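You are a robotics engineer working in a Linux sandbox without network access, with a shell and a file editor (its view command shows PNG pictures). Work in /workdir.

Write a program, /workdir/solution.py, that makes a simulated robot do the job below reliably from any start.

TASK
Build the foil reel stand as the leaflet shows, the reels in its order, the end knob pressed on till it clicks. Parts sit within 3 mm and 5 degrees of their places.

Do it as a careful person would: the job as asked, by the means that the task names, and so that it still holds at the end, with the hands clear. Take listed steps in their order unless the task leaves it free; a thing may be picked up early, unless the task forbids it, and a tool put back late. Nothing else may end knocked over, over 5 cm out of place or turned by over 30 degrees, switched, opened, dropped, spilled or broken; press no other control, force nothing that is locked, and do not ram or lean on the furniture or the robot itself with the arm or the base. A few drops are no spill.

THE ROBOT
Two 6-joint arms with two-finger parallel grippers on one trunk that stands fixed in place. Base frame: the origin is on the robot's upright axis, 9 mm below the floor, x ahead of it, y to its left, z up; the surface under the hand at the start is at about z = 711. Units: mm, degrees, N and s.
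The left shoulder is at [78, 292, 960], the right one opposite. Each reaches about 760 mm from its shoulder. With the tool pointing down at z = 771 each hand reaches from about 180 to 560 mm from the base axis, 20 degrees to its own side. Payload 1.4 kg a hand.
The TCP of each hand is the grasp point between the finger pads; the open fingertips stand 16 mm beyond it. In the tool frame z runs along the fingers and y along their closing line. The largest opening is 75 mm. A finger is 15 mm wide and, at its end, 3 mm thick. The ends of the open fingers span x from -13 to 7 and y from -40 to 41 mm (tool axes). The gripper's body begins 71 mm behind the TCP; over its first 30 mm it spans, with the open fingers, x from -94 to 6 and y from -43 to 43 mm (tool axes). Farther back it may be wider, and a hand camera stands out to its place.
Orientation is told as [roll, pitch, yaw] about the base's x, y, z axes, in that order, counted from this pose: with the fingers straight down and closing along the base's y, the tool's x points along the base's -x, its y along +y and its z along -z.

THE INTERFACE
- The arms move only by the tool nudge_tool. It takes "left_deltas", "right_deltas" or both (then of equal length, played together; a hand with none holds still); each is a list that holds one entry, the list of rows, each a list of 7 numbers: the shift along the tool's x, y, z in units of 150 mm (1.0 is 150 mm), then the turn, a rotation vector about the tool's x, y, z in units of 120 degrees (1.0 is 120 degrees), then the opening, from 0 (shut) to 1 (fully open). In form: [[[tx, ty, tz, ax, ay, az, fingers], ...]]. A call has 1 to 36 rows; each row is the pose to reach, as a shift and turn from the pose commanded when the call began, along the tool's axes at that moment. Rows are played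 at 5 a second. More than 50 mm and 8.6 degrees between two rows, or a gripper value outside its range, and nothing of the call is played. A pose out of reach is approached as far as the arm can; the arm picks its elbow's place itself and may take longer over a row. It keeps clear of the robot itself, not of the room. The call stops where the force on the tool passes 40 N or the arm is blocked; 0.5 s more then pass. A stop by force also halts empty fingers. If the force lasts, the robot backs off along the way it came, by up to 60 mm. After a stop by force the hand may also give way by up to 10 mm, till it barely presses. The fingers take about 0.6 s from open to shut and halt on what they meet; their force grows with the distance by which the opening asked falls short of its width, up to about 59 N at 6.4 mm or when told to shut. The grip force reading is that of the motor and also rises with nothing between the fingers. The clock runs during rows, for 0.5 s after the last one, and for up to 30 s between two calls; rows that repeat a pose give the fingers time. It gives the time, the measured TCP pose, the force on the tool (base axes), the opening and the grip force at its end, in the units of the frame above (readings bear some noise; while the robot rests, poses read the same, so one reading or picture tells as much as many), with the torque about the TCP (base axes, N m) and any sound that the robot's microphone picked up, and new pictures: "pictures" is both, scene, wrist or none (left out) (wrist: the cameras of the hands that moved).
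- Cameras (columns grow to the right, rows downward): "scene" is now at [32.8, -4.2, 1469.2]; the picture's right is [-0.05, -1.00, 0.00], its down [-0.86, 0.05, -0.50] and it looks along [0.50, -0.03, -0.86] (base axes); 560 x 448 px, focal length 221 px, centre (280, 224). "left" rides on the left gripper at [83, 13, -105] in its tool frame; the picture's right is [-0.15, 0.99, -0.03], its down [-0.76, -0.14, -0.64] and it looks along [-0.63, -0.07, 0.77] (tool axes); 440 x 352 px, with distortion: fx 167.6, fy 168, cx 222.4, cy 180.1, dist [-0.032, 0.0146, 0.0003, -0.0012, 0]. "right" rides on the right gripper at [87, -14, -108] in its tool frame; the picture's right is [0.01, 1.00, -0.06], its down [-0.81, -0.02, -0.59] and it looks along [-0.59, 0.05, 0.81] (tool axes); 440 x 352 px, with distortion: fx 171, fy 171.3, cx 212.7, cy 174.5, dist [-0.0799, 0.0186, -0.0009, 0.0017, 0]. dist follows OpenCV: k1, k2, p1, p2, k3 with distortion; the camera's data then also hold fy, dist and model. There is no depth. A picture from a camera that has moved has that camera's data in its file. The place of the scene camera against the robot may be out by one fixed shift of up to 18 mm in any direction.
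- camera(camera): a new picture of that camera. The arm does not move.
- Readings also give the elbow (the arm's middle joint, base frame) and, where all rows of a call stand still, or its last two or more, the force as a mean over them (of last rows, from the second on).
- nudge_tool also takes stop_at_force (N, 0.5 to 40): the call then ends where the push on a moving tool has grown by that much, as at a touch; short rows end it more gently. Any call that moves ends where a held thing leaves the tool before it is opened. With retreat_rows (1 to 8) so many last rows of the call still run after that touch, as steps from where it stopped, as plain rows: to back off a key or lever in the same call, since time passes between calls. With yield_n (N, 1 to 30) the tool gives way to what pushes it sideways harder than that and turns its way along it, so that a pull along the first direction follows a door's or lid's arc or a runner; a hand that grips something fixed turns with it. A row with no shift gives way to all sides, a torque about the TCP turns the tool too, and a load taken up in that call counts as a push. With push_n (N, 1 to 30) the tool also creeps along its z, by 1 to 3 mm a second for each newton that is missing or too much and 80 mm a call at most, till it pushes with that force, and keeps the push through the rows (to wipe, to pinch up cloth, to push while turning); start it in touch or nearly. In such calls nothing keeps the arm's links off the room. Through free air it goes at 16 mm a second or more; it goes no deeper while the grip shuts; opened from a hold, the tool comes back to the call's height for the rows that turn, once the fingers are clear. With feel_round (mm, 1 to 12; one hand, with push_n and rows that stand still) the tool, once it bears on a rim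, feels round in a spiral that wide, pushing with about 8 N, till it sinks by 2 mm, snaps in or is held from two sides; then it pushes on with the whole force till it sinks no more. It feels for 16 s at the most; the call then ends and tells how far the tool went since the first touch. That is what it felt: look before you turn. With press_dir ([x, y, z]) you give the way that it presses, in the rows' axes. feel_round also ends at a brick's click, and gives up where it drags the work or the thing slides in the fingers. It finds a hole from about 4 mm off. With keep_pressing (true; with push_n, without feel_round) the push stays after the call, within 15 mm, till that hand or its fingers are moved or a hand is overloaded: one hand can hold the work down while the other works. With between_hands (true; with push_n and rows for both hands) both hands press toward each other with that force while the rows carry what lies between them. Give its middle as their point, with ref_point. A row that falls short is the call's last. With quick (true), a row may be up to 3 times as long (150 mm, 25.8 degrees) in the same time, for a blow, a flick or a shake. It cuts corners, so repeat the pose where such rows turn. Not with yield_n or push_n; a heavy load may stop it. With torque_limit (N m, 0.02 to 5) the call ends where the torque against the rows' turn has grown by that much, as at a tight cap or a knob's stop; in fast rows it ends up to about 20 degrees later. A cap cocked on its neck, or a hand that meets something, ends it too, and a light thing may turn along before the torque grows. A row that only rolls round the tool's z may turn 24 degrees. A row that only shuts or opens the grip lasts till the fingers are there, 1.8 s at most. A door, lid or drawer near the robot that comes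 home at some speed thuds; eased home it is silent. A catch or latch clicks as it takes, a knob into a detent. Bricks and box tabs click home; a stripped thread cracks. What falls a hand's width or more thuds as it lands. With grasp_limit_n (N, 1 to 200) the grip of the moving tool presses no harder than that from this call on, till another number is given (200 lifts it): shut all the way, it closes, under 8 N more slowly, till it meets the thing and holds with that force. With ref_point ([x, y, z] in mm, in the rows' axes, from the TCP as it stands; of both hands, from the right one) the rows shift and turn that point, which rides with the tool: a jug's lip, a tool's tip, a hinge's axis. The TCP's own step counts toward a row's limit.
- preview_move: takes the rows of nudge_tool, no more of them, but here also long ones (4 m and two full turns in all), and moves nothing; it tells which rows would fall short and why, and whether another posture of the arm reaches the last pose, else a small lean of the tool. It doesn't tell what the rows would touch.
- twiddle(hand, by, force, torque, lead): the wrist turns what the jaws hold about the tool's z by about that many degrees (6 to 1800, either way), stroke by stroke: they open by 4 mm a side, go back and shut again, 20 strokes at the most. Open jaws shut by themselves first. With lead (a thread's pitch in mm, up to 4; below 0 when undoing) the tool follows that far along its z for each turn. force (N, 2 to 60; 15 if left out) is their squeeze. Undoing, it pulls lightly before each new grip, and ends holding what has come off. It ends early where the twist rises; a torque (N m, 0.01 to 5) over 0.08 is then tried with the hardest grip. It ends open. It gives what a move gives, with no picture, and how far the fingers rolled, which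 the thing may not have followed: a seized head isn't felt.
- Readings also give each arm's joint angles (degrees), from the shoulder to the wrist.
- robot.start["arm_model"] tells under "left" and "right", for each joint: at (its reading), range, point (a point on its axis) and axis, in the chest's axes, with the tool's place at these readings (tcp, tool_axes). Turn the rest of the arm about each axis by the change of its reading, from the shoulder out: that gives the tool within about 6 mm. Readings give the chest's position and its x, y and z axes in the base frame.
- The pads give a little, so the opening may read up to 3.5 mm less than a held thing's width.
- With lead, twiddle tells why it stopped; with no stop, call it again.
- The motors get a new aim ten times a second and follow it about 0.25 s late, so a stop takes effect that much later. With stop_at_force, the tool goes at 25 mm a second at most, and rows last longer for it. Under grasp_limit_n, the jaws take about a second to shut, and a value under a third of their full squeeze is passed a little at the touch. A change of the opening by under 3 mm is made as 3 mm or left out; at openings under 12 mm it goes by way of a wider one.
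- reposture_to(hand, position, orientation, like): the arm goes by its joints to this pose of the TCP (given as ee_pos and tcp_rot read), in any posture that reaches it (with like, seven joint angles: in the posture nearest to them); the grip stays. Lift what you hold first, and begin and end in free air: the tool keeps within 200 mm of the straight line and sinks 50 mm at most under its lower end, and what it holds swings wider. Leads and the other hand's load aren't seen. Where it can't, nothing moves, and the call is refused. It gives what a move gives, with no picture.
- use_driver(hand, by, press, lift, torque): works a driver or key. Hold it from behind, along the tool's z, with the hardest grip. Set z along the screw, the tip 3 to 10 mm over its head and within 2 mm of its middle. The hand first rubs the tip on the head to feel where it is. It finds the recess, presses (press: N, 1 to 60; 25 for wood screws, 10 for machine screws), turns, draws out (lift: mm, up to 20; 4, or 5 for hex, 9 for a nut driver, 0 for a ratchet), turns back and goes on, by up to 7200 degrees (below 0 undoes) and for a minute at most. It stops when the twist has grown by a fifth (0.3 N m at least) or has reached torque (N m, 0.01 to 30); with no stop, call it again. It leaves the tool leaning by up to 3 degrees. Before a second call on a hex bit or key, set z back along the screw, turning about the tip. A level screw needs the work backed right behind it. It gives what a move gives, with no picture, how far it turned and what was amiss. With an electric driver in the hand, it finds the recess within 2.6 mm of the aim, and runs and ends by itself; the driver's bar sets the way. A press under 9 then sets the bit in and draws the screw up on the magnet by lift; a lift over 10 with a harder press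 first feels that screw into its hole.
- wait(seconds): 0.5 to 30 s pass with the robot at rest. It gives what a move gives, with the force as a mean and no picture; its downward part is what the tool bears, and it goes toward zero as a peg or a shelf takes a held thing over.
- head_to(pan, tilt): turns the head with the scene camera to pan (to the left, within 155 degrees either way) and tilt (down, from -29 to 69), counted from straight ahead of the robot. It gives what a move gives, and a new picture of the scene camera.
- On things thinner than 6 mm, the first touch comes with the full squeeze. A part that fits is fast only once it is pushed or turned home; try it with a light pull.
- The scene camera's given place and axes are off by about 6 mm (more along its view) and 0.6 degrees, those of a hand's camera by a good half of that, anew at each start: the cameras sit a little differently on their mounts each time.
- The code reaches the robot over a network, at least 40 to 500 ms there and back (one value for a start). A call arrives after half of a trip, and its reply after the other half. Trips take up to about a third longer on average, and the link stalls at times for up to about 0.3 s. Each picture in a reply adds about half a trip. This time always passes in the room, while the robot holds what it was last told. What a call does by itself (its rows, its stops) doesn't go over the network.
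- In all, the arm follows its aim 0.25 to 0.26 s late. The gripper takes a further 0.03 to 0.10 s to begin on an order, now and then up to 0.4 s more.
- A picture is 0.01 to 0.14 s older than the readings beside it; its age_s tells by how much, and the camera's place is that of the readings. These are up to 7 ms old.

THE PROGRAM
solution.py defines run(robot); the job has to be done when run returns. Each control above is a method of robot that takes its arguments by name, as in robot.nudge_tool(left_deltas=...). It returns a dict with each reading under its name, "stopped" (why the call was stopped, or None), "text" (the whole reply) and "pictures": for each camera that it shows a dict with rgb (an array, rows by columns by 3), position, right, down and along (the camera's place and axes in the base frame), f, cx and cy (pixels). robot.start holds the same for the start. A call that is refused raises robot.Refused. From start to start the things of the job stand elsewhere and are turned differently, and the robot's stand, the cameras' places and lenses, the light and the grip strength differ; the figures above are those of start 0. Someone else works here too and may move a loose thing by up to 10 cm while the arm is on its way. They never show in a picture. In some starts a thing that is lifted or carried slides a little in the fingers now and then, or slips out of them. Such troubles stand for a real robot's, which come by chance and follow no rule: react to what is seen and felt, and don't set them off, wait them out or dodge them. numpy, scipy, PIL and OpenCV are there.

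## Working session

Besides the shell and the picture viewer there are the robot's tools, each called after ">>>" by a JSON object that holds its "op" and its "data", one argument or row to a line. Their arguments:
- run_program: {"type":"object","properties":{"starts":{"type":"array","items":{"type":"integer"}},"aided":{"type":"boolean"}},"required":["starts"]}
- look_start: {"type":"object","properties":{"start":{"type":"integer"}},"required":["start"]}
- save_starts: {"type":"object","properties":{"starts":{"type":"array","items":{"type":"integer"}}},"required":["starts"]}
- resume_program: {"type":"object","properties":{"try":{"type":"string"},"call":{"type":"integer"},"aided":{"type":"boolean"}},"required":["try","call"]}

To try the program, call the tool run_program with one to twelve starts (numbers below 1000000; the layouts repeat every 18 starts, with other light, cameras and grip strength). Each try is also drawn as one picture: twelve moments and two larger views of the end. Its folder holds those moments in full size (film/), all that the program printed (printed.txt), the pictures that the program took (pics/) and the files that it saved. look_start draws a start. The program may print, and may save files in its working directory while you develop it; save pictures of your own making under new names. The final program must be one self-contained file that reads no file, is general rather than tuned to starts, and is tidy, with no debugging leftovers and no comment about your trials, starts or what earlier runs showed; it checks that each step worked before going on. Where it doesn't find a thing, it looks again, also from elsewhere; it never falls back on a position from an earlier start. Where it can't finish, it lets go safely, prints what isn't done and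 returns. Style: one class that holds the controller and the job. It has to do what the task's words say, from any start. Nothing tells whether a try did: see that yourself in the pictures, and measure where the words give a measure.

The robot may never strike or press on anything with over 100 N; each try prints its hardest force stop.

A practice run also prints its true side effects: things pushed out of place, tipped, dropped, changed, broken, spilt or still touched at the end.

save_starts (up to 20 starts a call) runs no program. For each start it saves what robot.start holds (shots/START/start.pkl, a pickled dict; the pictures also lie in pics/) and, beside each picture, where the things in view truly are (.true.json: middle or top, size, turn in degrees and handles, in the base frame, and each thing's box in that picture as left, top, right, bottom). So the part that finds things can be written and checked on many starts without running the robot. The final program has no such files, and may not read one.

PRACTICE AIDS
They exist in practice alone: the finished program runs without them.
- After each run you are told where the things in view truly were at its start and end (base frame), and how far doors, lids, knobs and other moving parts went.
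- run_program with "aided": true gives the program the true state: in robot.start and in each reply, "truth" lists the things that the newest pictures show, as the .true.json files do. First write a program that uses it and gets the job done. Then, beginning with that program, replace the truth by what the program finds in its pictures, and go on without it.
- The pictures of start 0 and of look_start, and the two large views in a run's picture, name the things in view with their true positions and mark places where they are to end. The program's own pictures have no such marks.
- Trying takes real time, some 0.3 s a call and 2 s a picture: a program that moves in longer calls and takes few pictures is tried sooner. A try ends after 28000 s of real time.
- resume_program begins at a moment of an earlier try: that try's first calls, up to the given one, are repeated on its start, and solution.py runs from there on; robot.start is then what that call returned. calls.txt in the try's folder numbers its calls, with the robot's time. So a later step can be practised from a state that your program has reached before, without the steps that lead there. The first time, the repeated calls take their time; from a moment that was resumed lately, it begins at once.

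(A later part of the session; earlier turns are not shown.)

```bash
cd /workdir && ls && wc -l src/*.py && cat src/job.py
```

```text
build.py
ed.py
go.sh
lg
lib.py
mont.py
pics
py
runs
shots
solution.py
src
start0
tmp
vw.py
   73 src/cam.py
  177 src/dots.py
  157 src/find.py
  118 src/fit.py
  562 src/job.py
  120 src/kin.py
  158 src/parts.py
  233 src/plan.py
 1598 total


# The joints are springs with friction. A joint trails its aim by LAG degrees, and by LAG_PER_LOAD more for each N m that it bears;
# it hangs DROOP beyond it. Its gear twists by the share GIVE of that, and the first one has PLAY.
# A short pulse of KICK times the lag just breaks it loose.
TABLE = 711.0
STIFFNESS = np.radians([80.0, 80, 80, 10, 10, 10])
LAG = np.array([0.65, 0.69, 0.63, 1.25, 1.12, 0.95])
LAG_PER_LOAD = np.array([0.13, 0.13, 0.11, 0.35, 0.35, 0.35])
DROOP = np.array([0, 0.3, 0.12, 0.08, 0, 0])
GIVE = np.array([0.05, 0.05, 0.03, 0.075, 0.085, 0.075])
PLAY = 0.16
KICK = np.array([1.5, 1.6, 1.55, 1.3, 1.4, 1.25])
PULSE_GAIN, LONGEST_PULSE = 0.5, 0.5
SUBSETS = np.array([row for row in product((0, 1), repeat=6) if 0 < sum(row) <= 4])
PARK = (250, 450, 1000, 0, -10, 20)
HOME = (330, 200, 980, 0, -10, 0)
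LIFTS = (0, 50, 110, 180)
SURVEY = ((340, 330, 920, 0, 5, 25), (470, 290, 900, 20, 10, -100), (390, 220, 890, -20, -10, -60),
          (340, 150, 930, -15, -15, 15), (450, 70, 910, 0, -30, -15), (350, 50, 890, 10, 5, -115))


def posture(hand, values):
    """Joint angles for a place and orientation that are given for the left hand."""
    x, y, z, roll, pitch, yaw = np.array(values) * SIDE[hand] ** np.array([0, 1, 0, 1, 0, 1])
    return joints_for(hand, pose((x, y, z), tool_axes(roll, pitch, yaw)))


def between(rows, marks, wanted):
    return np.stack([np.interp(wanted, marks, column) for column in np.transpose(rows)], 1)


def spread_out(corners, spacing=3.0):
    """Points along a path through joint space, from its start on, at most so many degrees apart."""
    length = np.r_[0, np.cumsum(norm(np.diff(corners, axis=0), axis=1) + 1e-6)]
    return between(corners, length, np.linspace(0, length[-1], int(length[-1] / spacing) + 2))


def strides(hand, path):
    """The length of each step of a path, as a share of the longest row."""
    steps = change_to(forward(hand, path[:-1]), forward(hand, path[1:]))
    return np.maximum(norm(steps[:, :3], axis=1) / 48, norm(steps[:, 3:], axis=1) / 8.3) + 1e-6


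def headings(path):
    """For each step of a path, whether each joint is on its way up (1), down (-1) or at rest (0)."""
    steps = np.diff(path, axis=0)
    result = np.zeros(steps.shape)
    for joint, column in enumerate(steps.T):
        run = np.cumsum(np.r_[0, np.diff(np.sign(column)) != 0])
        total = np.bincount(run, column)[run]
        result[:, joint] = np.sign(total) * (np.abs(total) > 0.25)
    return result


def aims_for(arm, q, heading):
    """The aims that hold the joints at q against their friction and the arm's burden; the first joint is kept out of its play."""
    points, axes, tool = chain(arm.hand, q)
    torque = (axes * np.cross(carry(tool, arm.burden_at)[..., None, :] - points, arm.burden)).sum(-1) / 1000
    heading = np.where(heading == 0, np.eye(6)[0] * np.copysign(0.6, arm.aim - arm.q), heading)
    return q - DROOP + heading * (arm.lag + LAG_PER_LOAD * np.abs(joint_load(arm.hand, q) + torque)) - torque / STIFFNESS * (1 + GIVE)


def straight(arm, tools):
    """Joint readings along straight lines from where the tool is through these poses."""
    route, start = [], tool_of(arm)
    for goal in tools:
        change = change_to(start, goal)
        route += list(readings_for(arm, moved(start, np.outer(np.linspace(0, 1, int(norm(change) / 8) + 2)[1:], change))))
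        start = goal
    return route


class Trouble(Exception):
    """A step that did not go as planned."""


def cheapest(places, costs):
    if not np.isfinite(costs).any():
        raise Trouble('there is no free place within reach')
    return places[costs.argmin()]


class Builder:
    """Controls both arms and builds the stand."""

    def __init__(self, robot):
        self.robot, self.things, self.marks, self.clicks, self.scale = robot, {}, None, 0, 0.98
        self.arms = {}
        for hand in SIDE:
            q = read_joints(hand, robot.start)
            self.arms[hand] = SimpleNamespace(
                hand=hand, q=q, aim=q, sure=False, burden=np.zeros(3), burden_at=np.zeros(3),
                lag=LAG, kick=KICK,
                opening=75.0, gap=75.0, held=None, eye=inverse(read_pose(hand, robot.start)) @ view_of(robot.start['pictures'][hand]).given,
                errors=ERROR_MEAN - TABLE * (np.arange(30) == 14), seen_at=q)

    # Moving
    def read(self, reply):
        self.reply = reply
        self.clicks += 'click' in reply['text']
        for hand, arm in self.arms.items():
            q = read_joints(hand, reply)
            drive = arm.aim - q
            q[0] = q[0] - PLAY * np.sign(drive[0]) if abs(drive[0]) > 0.15 else np.clip(arm.q[0], q[0] - PLAY, q[0] + PLAY)
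            arm.q, arm.gap = q - GIVE * drive, reply[hand + '_finger_gap']
            if arm.held:
                arm.held.pose = tool_of(arm) @ arm.grip

    def play(self, aims, **options):
        """Plays rows of joint aims, by hand; tells whether they ran to their end."""
        aims = {hand: np.vstack([self.arms[hand].aim, np.clip(rows, LOW, HIGH)]) for hand, rows in aims.items()}
        marks = np.r_[0, np.cumsum(np.ceil(np.max([strides(hand, rows) for hand, rows in aims.items()], 0)))]
        for first in np.arange(0, marks[-1], 36):
            chunk = {hand: between(rows, marks, np.arange(first, min(first + 36, marks[-1]) + 1)) for hand, rows in aims.items()}
            for hand, rows in chunk.items():
                steps = inverse(forward(hand, rows[0])) @ forward(hand, rows[1:])
                fingers = np.full(len(steps), self.arms[hand].opening / 75)
                options[hand + '_deltas'] = [np.c_[steps[:, :3, 3] / 150, turn_of(steps) / 120, fingers].tolist()]
                self.arms[hand].aim = rows[-1]
            reply = self.robot.nudge_tool(**options)
            stopped = reply['stopped'] or 'as far as the arm can' in reply['text']
            for hand in SIDE if stopped else ():
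                self.arms[hand].aim, self.arms[hand].sure = read_joints(hand, reply), False
            self.read(reply)
            if stopped:
                return False
        return True

    def glide(self, routes, pace=0.85):
        """Follows routes of joint readings, by hand, aiming ahead by the joints' lag, which an empty hand's moves teach."""
        paths = {hand: spread_out([self.arms[hand].q, *route], 1.0) for hand, route in routes.items()}
        marks = {hand: np.r_[0, np.cumsum(strides(hand, path))] for hand, path in paths.items()}
        speeds = np.r_[0.6, np.ones(int(max(length[-1] for length in marks.values()) / pace)), 0.6, 0.25]
        paths = {hand: between(path, marks[hand] / marks[hand][-1], np.r_[0, np.cumsum(speeds)] / speeds.sum()) for hand, path in paths.items()}
        if not self.play({hand: aims_for(self.arms[hand], path[1:], headings(path)) for hand, path in paths.items()}):
            return False
        for hand, path in paths.items():
            arm = self.arms[hand]
            taught = headings(path)[-1] * (np.abs(path[-1] - path[-4]) > 0.5) * (arm.sure and not arm.held)
            arm.lag = np.clip(arm.lag + 0.1 * taught * np.clip(path[-1] - arm.q, -0.5, 0.5), 0.6 * LAG, 1.5 * LAG)
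        return True

    def settle(self, arm, goal, point=(0, 0, 0), tolerance=(1, 1, 1, 1, 1, 1), axes=None, tries=8):
        """Jogs single joints until the tool is at its goal, as measured at a point of the tool and along these axes."""
        for attempt in range(tries + 1):
            tool = tool_of(arm)
            weight = np.kron(np.eye(2), np.eye(3) if axes is None else axes[:3, :3].T) @ lever(tool[:3, :3] @ point) / np.array(tolerance)[:, None]
            error, slope = weight @ change_to(tool, goal), weight @ jacobian(arm.hand, arm.q)
            if norm(error) < 1.2 or attempt == tries:
                return norm(error)
            slopes, size = slope * SUBSETS[:, None], (slope ** 2).sum(0)
            steps = np.linalg.solve(slopes.transpose(0, 2, 1) @ slopes + np.diag(0.01 * size), (error @ slopes)[..., None])[..., 0]
            steps = np.sign(steps) * np.maximum(np.abs(steps), 0.08) * SUBSETS
            step = steps[(((error - steps @ slope.T) ** 2).sum(1) + (SUBSETS * 0.04 ** 2 + 0.01 * steps ** 2) @ size).argmin()]
            before, short, rest = arm.q, np.abs(step) < LONGEST_PULSE, 0.6 * np.eye(6)[0]
            rows = before + step * [np.zeros(6), np.where(short, 1 / PULSE_GAIN, 1), np.ones(6)]
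            if not self.play({arm.hand: aims_for(arm, rows, np.sign(step) * [rest, np.where(short, arm.kick, 1), np.where(short, rest, 1)])}):
                raise Trouble(f'the {arm.hand} arm was stopped')
            made = (arm.q - before) * np.sign(step)
            missing = np.where(made < 0.035, 0.1, np.clip(0.5 * (np.abs(step) - made), -0.12, 0.08))
            arm.kick = np.clip(arm.kick + missing * short * (step != 0), 0.7 * KICK, 1.3 * KICK)

    def reposture(self, arm, q):
        """Goes to a posture by an absolute order, after which the arm's aim is known for sure."""
        tool = forward(arm.hand, q)
        angles = Rotation.from_matrix(tool[:3, :3] @ DOWN).as_euler('xyz', degrees=True)
        self.read(self.robot.reposture_to(hand=arm.hand, position=tool[:3, 3].tolist(), orientation=angles.tolist(), like=np.insert(q, 2, 0).tolist()))
        arm.aim, arm.sure = q, True

    def other(self, arm):
        return self.arms['left' if arm.hand == 'right' else 'right']

    def others(self, *items):
        return [item for item in self.things.values() if not any(item is own for own in items)]

    def room(self, arm, path):
        """How much room the arm has at each of these postures."""
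        balls, other = arm_balls(arm, path), self.other(arm)
        return np.minimum(clearance(balls, self.others(arm.held)), balls_apart(balls, arm_balls(other, other.q[None])[0]) - 15)

    def travel(self, arm, goal):
        """Takes an arm to a posture by the simplest route that keeps clear of everything."""
        def lifted(q, height):
            tool = forward(arm.hand, q)
            back = unit((tool[:3, 3] - chain(arm.hand, q)[0][0]) * [1, 1, 0]) * max(0, height - 100) / 2
            return np.clip(joints_for(arm.hand, pose(Z * height - back) @ tool), LOW + 4, HIGH - 4)

        best, route = -np.inf, None
        for via, up, down in sorted(product((0, 1), LIFTS, LIFTS), key=lambda choice: np.dot(choice, (250, 1, 1))):
            path = spread_out([arm.q, lifted(arm.q, up), *[posture(arm.hand, HOME)] * via, lifted(goal, down), goal], 2.0)
            room, count = self.room(arm, path), np.arange(len(path))
            spare = (room - np.minimum(25, np.minimum(room[0] + 1.5 * count, room[-1] + 1.5 * count[::-1]) - 2)).min()
            if spare > best and room[1:-1].min(initial=40) > min(5, room[0] - 1):
                best, route = spare, path
            if best >= 0:
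                break
        if route is None:
            raise Trouble(f'the {arm.hand} arm has no clear way')
        if not self.glide({arm.hand: route[1:]}, 0.6 if arm.held else 0.85):
            raise Trouble(f'the {arm.hand} arm was stopped on its way')

    def slide(self, arm, tools, pace=0.25):
        """Moves the tool along straight lines through these poses."""
        if not self.glide({arm.hand: straight(arm, tools)}, pace):
            raise Trouble(f'the {arm.hand} arm was stopped')

    def park(self, arm):
        if norm(arm.q - posture(arm.hand, PARK)) > 5:
            self.travel(arm, posture(arm.hand, PARK))
        if not arm.sure:
            self.reposture(arm, posture(arm.hand, PARK))

    def fingers(self, arm, opening, force=200):
        arm.opening = opening
        self.play({arm.hand: [aims_for(arm, arm.q, np.zeros(6))] * (7 if opening == 0 else 3)}, grasp_limit_n=force)

    # Seeing
    def hand_view(self, arm):
        """A new picture of a hand's camera, laid on the cloth's spots where they match."""
        view = view_of(self.robot.camera(camera=arm.hand)['pictures'][arm.hand])
        view.state, view.pose = SimpleNamespace(**vars(arm)), true_poses(arm, arm.errors)[1]
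        for search in (9,) if self.things else (70, 8):
            view.spots = find_spots(view, 380)
            view.match = match_spots(view, self.marks, search)
            if view.match is None or view.match.share < 0.6:
                view.match = None
                break
            view.pose = view.match.pose
        return view

    def look(self, arm):
        """Takes a hand's picture and learns from it how the arm truly stands."""
        view = self.hand_view(arm)
        kept = np.r_[np.ones(24), np.full(6, 0.8 * np.exp(-norm(arm.q - arm.seen_at) / 30))]
        arm.errors, arm.seen_at = arm.errors * kept, arm.q
        arm.doubt = arm.doubt * np.outer(kept, kept) + np.diag((1 - kept ** 2) * ERROR_SPREAD ** 2)
        if view.match:
            _, camera, slope = true_poses(arm, arm.errors)
            surprise = change_to(camera, view.pose)
            spread = slope @ arm.doubt @ slope.T + 2 * inverse(view.match.firmness) + np.diag(VIEW_SPREAD ** 2)
            gain = arm.doubt @ slope.T @ inverse(spread * max(1, surprise @ np.linalg.solve(spread, surprise) / 25))
            arm.errors, arm.doubt = arm.errors + gain @ surprise, arm.doubt - gain @ slope @ arm.doubt
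            view.surprise = surprise
        tool, view.pose, _ = true_poses(arm, arm.errors)
        if arm.held:
            arm.held.pose = tool @ arm.grip
        view.hands = [hand_of(other) for other in self.arms.values()]
        balance(view)
        return view

    def survey(self):
        """Looks over the table with all cameras, maps the cloth's spots and measures both arms' errors."""
        self.glide({hand: [posture(hand, PARK)] for hand in SIDE})
        for hand, arm in self.arms.items():
            self.reposture(arm, posture(hand, PARK))
        scene = view_of(self.robot.head_to(pan=0, tilt=60)['pictures']['scene'])
        scene.pose[2, 3] -= TABLE
        scene.spots = find_spots(scene, 900)
        self.marks = on_level(scene.pose, scene.spots)[:, :2]
        scene.match = SimpleNamespace(spots=np.arange(len(self.marks)), marks=np.arange(len(self.marks)))
        views = []
        for stops in zip(SURVEY, SURVEY[::-1]):
            self.glide({hand: [posture(hand, stop)] for hand, stop in zip(SIDE, stops)})
            views += [view for view in map(self.hand_view, self.arms.values()) if view.match]
        self.marks, found = survey_fit(scene, views, self.marks, TABLE)
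        for hand, arm in self.arms.items():
            arm.errors, arm.doubt = found[hand]
        for view in views:
            view.state.errors = self.arms[view.state.hand].errors
            view.hands = [hand_of(view.state)]
< truncated lines 297-304 >
...heek rack', 'bar', 'reel rack', 'knob', 'spindle rack'):
            found = find_group(views, kind, self.others(), (self.depth > -25) | (kind == 'leaflet'), self.scale)
            if not found:
                raise Trouble(f'the {kind} was not found')
            self.things.update(found)
            self.scale = found['base'].scale if kind == 'base' else self.scale

    def refit(self, items, views, *deviations, axes=None):
        """Corrects the pose of some things by these views; tells whether they are there."""
        before = [item.pose for item in items]
        fit = fit_things(views, items, self.others(*items), spread_of(*deviations, axes=axes))
        if fit.share < 0.55 or fit.count < 8:
            for item, frame in zip(items, before):
                item.pose = frame
            return None
        return fit

    def refit_stand(self, views):
        if not self.refit(self.stand, views, 3, 3, 0.3, 0.1, 0.1, 1.5):
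            raise Trouble('the stand is not where it was')

    def refit_held(self, arm, views):
        """Corrects how a part sits in the fingers."""
        fit = self.refit([arm.held], views, 1.5, 0.5, 1.0, 0.5, 1.5, 0.5, axes=tool_of(arm))
        arm.grip = inverse(tool_of(arm)) @ arm.held.pose
        return fit

    def observe(self, arms, target, sight):
        """Looks at a point, as nearly along a line of sight as one of these arms can."""
        options = [(cost, k, q) for k, arm in enumerate(arms) for cost, q in viewpoints(arm, target, unit(sight))]
        for _, k, q in sorted(options, key=lambda option: option[0]):
            if self.room(arms[k], q[None])[0] > 22:
                self.travel(arms[k], q)
                return [self.look(arms[k])]
        return []

    # Handling
    def choose_hold(self, item, frames):
        """The best arm to take a part and bring it to these frames, its grasp, and the part's likeness at both ends."""
        turns, holds, options = likenesses(item.kind)[0], grasps(item), []
        for arm in [self.arms[hand] for hand in HANDS.get(item.kind, SIDE)]:
            picks, places = pick_costs(arm, item, item.pose, self.others()), hold_costs(arm, item, frames, self.others())
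            costs = picks.min(0) + places.min(0)
            g = costs.argmin()
            options.append((costs[g], arm, holds.tools[g], holds.widths[g], turns[picks[:, g].argmin()], turns[places[:, g].argmin()]))
        cost, *hold = min(options, key=lambda option: option[0])
        if not np.isfinite(cost):
            raise Trouble(f'no arm can take the {item.kind} to its place')
        return hold

    def grasp(self, item, frames):
        """Takes hold of a part so that it can be brought to these frames; gives the arm that holds it."""
        handling = HANDLING[item.kind]
        arm, grasp, width, first, last = self.choose_hold(item, frames)
        if not self.other(arm).held:
            self.park(self.other(arm))
        arm.opening = width + SPARE_OPENING
        self.travel(arm, readings_for(arm, raised(item.pose @ first @ grasp, handling.hover)))
        if not self.refit([item], [self.look(arm)], 3, 3, 0.4, 0, 0, 2):
            raise Trouble(f'the {item.kind} is not where it was')
        tool = item.pose @ first @ grasp
        self.slide(arm, [raised(tool, handling.hover - 15), tool])
        self.settle(arm, tool, tolerance=(0.8, 0.8, 0.8, 1, 1, 1), tries=4)
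        self.fingers(arm, 0, handling.force)
        if abs(arm.gap + 1 - width) > 4:
            raise Trouble(f'the fingers missed the {item.kind}')
        arm.held, arm.grip = item, pinched(inverse(tool_of(arm)) @ item.pose @ first, inverse(grasp)) @ inverse(last)
        arm.burden, arm.burden_at = -Z * handling.weight, carry(arm.grip, item.shape[0].middle * self.scale)
        return arm

    def fetch(self, item, frames):
        arm = self.grasp(item, frames)
        self.slide(arm, [raised(tool_of(arm), HANDLING[item.kind].lift)])
        return arm

    def tools_for(self, arm, frames):
        """The tool poses at which the held part has these poses in the stand's frame."""
        return self.stand[0].pose @ frames @ inverse(arm.grip)

    def align(self, arm, frame, point, tolerance, tries=8):
        """Settles the held part at a pose in the stand's frame, as measured at a point of the part."""
        return self.settle(arm, self.tools_for(arm, frame), carry(arm.grip, point * self.scale), tolerance, self.stand[0].pose, tries)

    def offset(self, item, frame):
        """How far a part lies from a pose in the stand's frame."""
        return change_to(frame, inverse(self.stand[0].pose) @ item.pose)

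    def release(self, arm):
        """Opens the fingers and draws the hand straight up."""
        handling = HANDLING[arm.held.kind]
        arm.held, arm.burden = None, np.zeros(3)
        self.fingers(arm, min(75, arm.gap + SPARE_OPENING))
        self.slide(arm, [raised(tool_of(arm), handling.hover)])

    # The job
    def press_down(self, arm, frame, force):
        """Lowers the held part to a pose in the stand's frame, pressing with about this force if it gets there."""
        self.slide(arm, [self.tools_for(arm, frame)], 0.15)
        weight, arm.burden = arm.burden, arm.burden + force * Z
        self.play({arm.hand: [aims_for(arm, arm.q, np.eye(6)[1])] * 2})
        arm.burden = weight

    def add_to_stand(self, arm, frame):
        """Lets go of a part that is in its seat, and sees how it sits."""
        item = arm.held
        self.release(arm)
        item.pose = self.stand[0].pose @ frame
        views = [self.look(arm)]
        self.refit_stand(views)
        item.pose = self.stand[0].pose @ frame
        self.refit([item], views, 2, 0.5, 1, 0.5, 1, 1, axes=item.pose)
        self.stand.append(item)

    def set_cheek(self, item, frames):
        """Lines the tenon up with the arc on which the shoulder alone lowers it, so that no other joint can spoil the aim."""
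        arm = self.fetch(item, self.stand[0].pose @ frames)
        self.travel(arm, readings_for(arm, self.tools_for(arm, frames[-1])))
        mouth = raised(frames[0], TENON * self.scale)
        for _ in range(6):
            for height, tolerance in ((4.0, 1.0), (2.5, 0.25)):
                views = [self.look(arm)]
                self.refit_held(arm, views)
                self.refit_stand(views)
                tool = self.tools_for(arm, mouth)
                point = carry(arm.grip, -Z * TENON * self.scale)
                arc = lever(tool[:3, :3] @ point) @ jacobian(arm.hand, readings_for(arm, tool))[:, 1]
                start = moved(tool, arc * height / arc[2])
                if tolerance == 1:
                    self.slide(arm, [start], 0.15)
                across = np.eye(3) - np.outer(arc[:3] / arc[2] - Z, Z)
                self.settle(arm, start, point, (tolerance, tolerance, 1, 0.7, 0.7, 0.5), across.T, 12)
            self.play({arm.hand: aims_for(arm, arm.q + np.outer([0.3, 0.6, 0.9, 1.2], np.eye(6)[1]), np.eye(6)[1])})
            if self.offset(item, mouth)[2] < -3:
                break
            self.slide(arm, [self.tools_for(arm, raised(mouth, 15))])
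        else:
            raise Trouble('a cheek does not go into its pocket')
        base = self.stand[0]
        drag = pose((carry(item.pose, -Z * TENON * self.scale) - (base.pose @ frames[0])[:3, 3]) * [1, 1, 0])
        for part in self.stand:
            part.pose = drag @ part.pose
        self.press_down(arm, frames[0], 3)
        self.offset(item, frames[0])
        self.add_to_stand(arm, frames[0])

    def set_reel(self, item, frames):
        arm = self.fetch(item, self.stand[0].pose @ frames)
        self.travel(arm, readings_for(arm, self.tools_for(arm, frames[-1])))
        views = [self.look(arm)]
        self.refit_held(arm, views)
        self.refit_stand(views)
        entry = raised(frames[1], 2 * REEL_R * self.scale)
        self.slide(arm, [self.tools_for(arm, entry)])
        self.align(arm, entry, -Z * REEL_R, (0.6, 2, 2, 9, 0.7, 0.7))
        self.slide(arm, [self.tools_for(arm, frames[1])])
        self.align(arm, raised(frames[0], 2), 0 * Z, (0.5, 1, 1, 9, 1, 1))
        self.slide(arm, [self.tools_for(arm, raised(frames[0], -2))], 0.1)
        self.add_to_stand(arm, frames[0])

    def push(self, arm, frame, way, limit, stride=12):
        """Pushes the held part along a way, in the stand's frame, to a pose; gives what is left when the force reaches its limit."""
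        weight, force, along = arm.burden, 0.0, self.stand[0].pose[:3, :3] @ way
        for _ in range(40):
            left = -self.offset(arm.held, frame)[:3] @ way
            if left < 1 or force >= limit:
                break
            wanted = max(0, left - stride)
            self.slide(arm, [self.tools_for(arm, pose(-way * wanted) @ frame)], 0.15)
            softness = (np.degrees(along @ jacobian(arm.hand, arm.q)[:3]) ** 2 / np.degrees(STIFFNESS)).sum() / 1000
            force = max(0, force + 0.6 * (-self.offset(arm.held, frame)[:3] @ way - wanted) / softness)
            arm.burden = weight - min(force, limit) * along
        arm.burden = weight
        return left

    def set_spindle(self, item, frames):
        arm = self.fetch(item, self.stand[0].pose @ frames)
        low = pose(-Z * 0.5, turn(-Y * 0.3))
        self.travel(arm, readings_for(arm, self.tools_for(arm, frames[-1])))
        views = [self.look(arm)] + self.observe([self.other(arm)], carry(placed(item), -X * (SHAFT - 20)), self.stand[0].pose[:3, :3] @ (0.2, 1, -0.5))
        self.refit_stand(views)
        self.refit_held(arm, views)
        self.park(self.other(arm))
        self.align(arm, pose(-X * 15) @ frames[-1] @ low, -X * SHAFT, (2, 0.7, 0.7, 9, 0.4, 0.4))
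        left = self.push(arm, frames[0] @ low, -X, 5)
        self.add_to_stand(arm, pose(X * left) @ frames[0])

    def set_knob(self, item, frames):
        arm, spindle = self.fetch(item, self.stand[0].pose @ frames), self.things['spindle']
        self.travel(arm, readings_for(arm, self.tools_for(arm, frames[-1])))
        backer = self.grasp(spindle, spindle.pose[None])
        backer.held, backer.burden = None, 0 * Z
        views = [self.look(arm)]
        self.refit_held(arm, views)
        self.refit_stand(views)
        self.slide(arm, [self.tools_for(arm, frames[1])])
        self.align(arm, pose(X * 8) @ frames[1], X * KNOB_HALF, (2, 0.5, 0.5, 9, 0.6, 0.6))
        self.push(arm, frames[0], X, 3)
        along, clicks = self.stand[0].pose[:3, 0], self.clicks
        starts = {one.hand: one.q for one in (arm, backer)}
        backer.burden_at = carry(inverse(tool_of(backer)), spindle.pose[:3, 3])

        def squeeze(forces):
            aims = {}
            for one, sign in ((arm, -1), (backer, 1)):
                one.burden = sign * np.multiply.outer(forces, along)[:, None]
                aims[one.hand] = aims_for(one, np.tile(starts[one.hand], (len(forces), 1)), np.full(6, 1e-6))
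                one.burden = 0 * Z
            return self.play(aims)

        for force in range(4, 35, 2):
            ok = squeeze(force - np.array([1, 0, 0]))
            log(force, [(h, a.q - starts[h], self.reply[h + '_force']) for h, a in self.arms.items()], (tool_of(backer) - tool_of(arm))[:3, 3] @ along)
            if self.clicks > clicks or not ok:
                break
        if ok:
            squeeze(np.linspace(force, 0, 14))
        backer.held = spindle
        self.release(backer)
        self.add_to_stand(arm, frames[0])

    def set_bar(self, item, frames):
        arm = self.fetch(item, self.stand[0].pose @ frames)
        self.travel(arm, readings_for(arm, self.tools_for(arm, frames[-1])))
        views = [self.look(arm)]
        self.refit_held(arm, views)
        self.refit_stand(views)
        self.slide(arm, [self.tools_for(arm, raised(frames[1], 2))])
        self.align(arm, frames[1], 0 * Z, (0.5, 0.5, 1, 1, 0.5, 0.3))
        self.press_down(arm, frames[0], 4)
        self.offset(item, frames[0])
        self.add_to_stand(arm, frames[0])

    def shift(self, item, place):
        """Sets a thing down at another place on the table."""
        hover = raised(place, HANDLING[item.kind].hover)
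        arm = self.fetch(item, np.array([place, hover]))
        self.travel(arm, readings_for(arm, raised(place, 30) @ inverse(arm.grip)))
        self.slide(arm, [raised(place, -4) @ inverse(arm.grip)], 0.15)
        self.release(arm)
        item.pose = place
        if not self.refit([item], [self.look(arm)], 4, 4, 0.3, 0, 0, 2.5):
            raise Trouble(f'the {item.kind} is not where it was put')

    def set_base(self, base, _):
        """Brings the base, green edge to the robot, to where both arms can build on it; the top bar makes way."""
        bar = self.things['bar']
        cost, site = choose_site(self.arms, self.things, self.steps[1:-1], self.depth)
        free_cost, free_site = choose_site(self.arms, {name: item for name, item in self.things.items() if item is not bar}, self.steps[1:-1], self.depth)
        if free_cost + 2 < cost:
            site, reserved = free_site, [thing('base', free_site @ pose(X * x), self.scale) for x in (0, -170)]
            places, costs = free_places(bar, self.others() + reserved, self.depth, range(0, 180, 20))
            costs += move_costs(self.arms, bar, bar.pose, places, self.others()) + norm(places[:, :2, 3] - site[:2, 3], axis=1) / 500
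            self.shift(bar, cheapest(places, costs))
        if site is None:
            raise Trouble('there is no place at which the arms can build the stand')
        if move_costs(self.arms, base, base.pose, site[None], self.others())[0] > 3 and not np.allclose(site, base.pose):
            places, costs = free_places(base, self.others(), self.depth, range(0, 360, 30))
            self.shift(base, cheapest(places, costs + sum(move_costs(self.arms, base, end, places, self.others()) for end in (base.pose, site))))
        if not np.allclose(site, base.pose):
            self.shift(base, site)

    def read_leaflet(self):
        """The reels' order, read from close by."""
        leaflet, views = self.things['leaflet'], []
        sheet = placed(leaflet) @ SHEET
        for aside in (0, 0.5, -0.5):
            views += self.observe(list(self.arms.values()), carry(sheet, (50, 75, 0)), sheet[:3, :3] @ (aside, 0, -1))
            self.refit([leaflet], views, 3, 3, 1, 0.5, 0.5, 1)
            order, margin = read_order(views, leaflet, self.others(leaflet))
            if margin > 0.5:
                return order
        raise Trouble("the leaflet can't be read")

    def prepare(self):
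        self.find_all(self.survey())
        self.stand = [self.things['base']]
        for arm in self.arms.values():
            self.park(arm)
        self.steps = seats(self.read_leaflet(), self.scale)

    def do_step(self, k):
        name, frames = self.steps[k]
        item = self.things[name]
        getattr(self, 'set_reel' if item.kind in REELS else 'set_' + item.kind)(item, frames)
```

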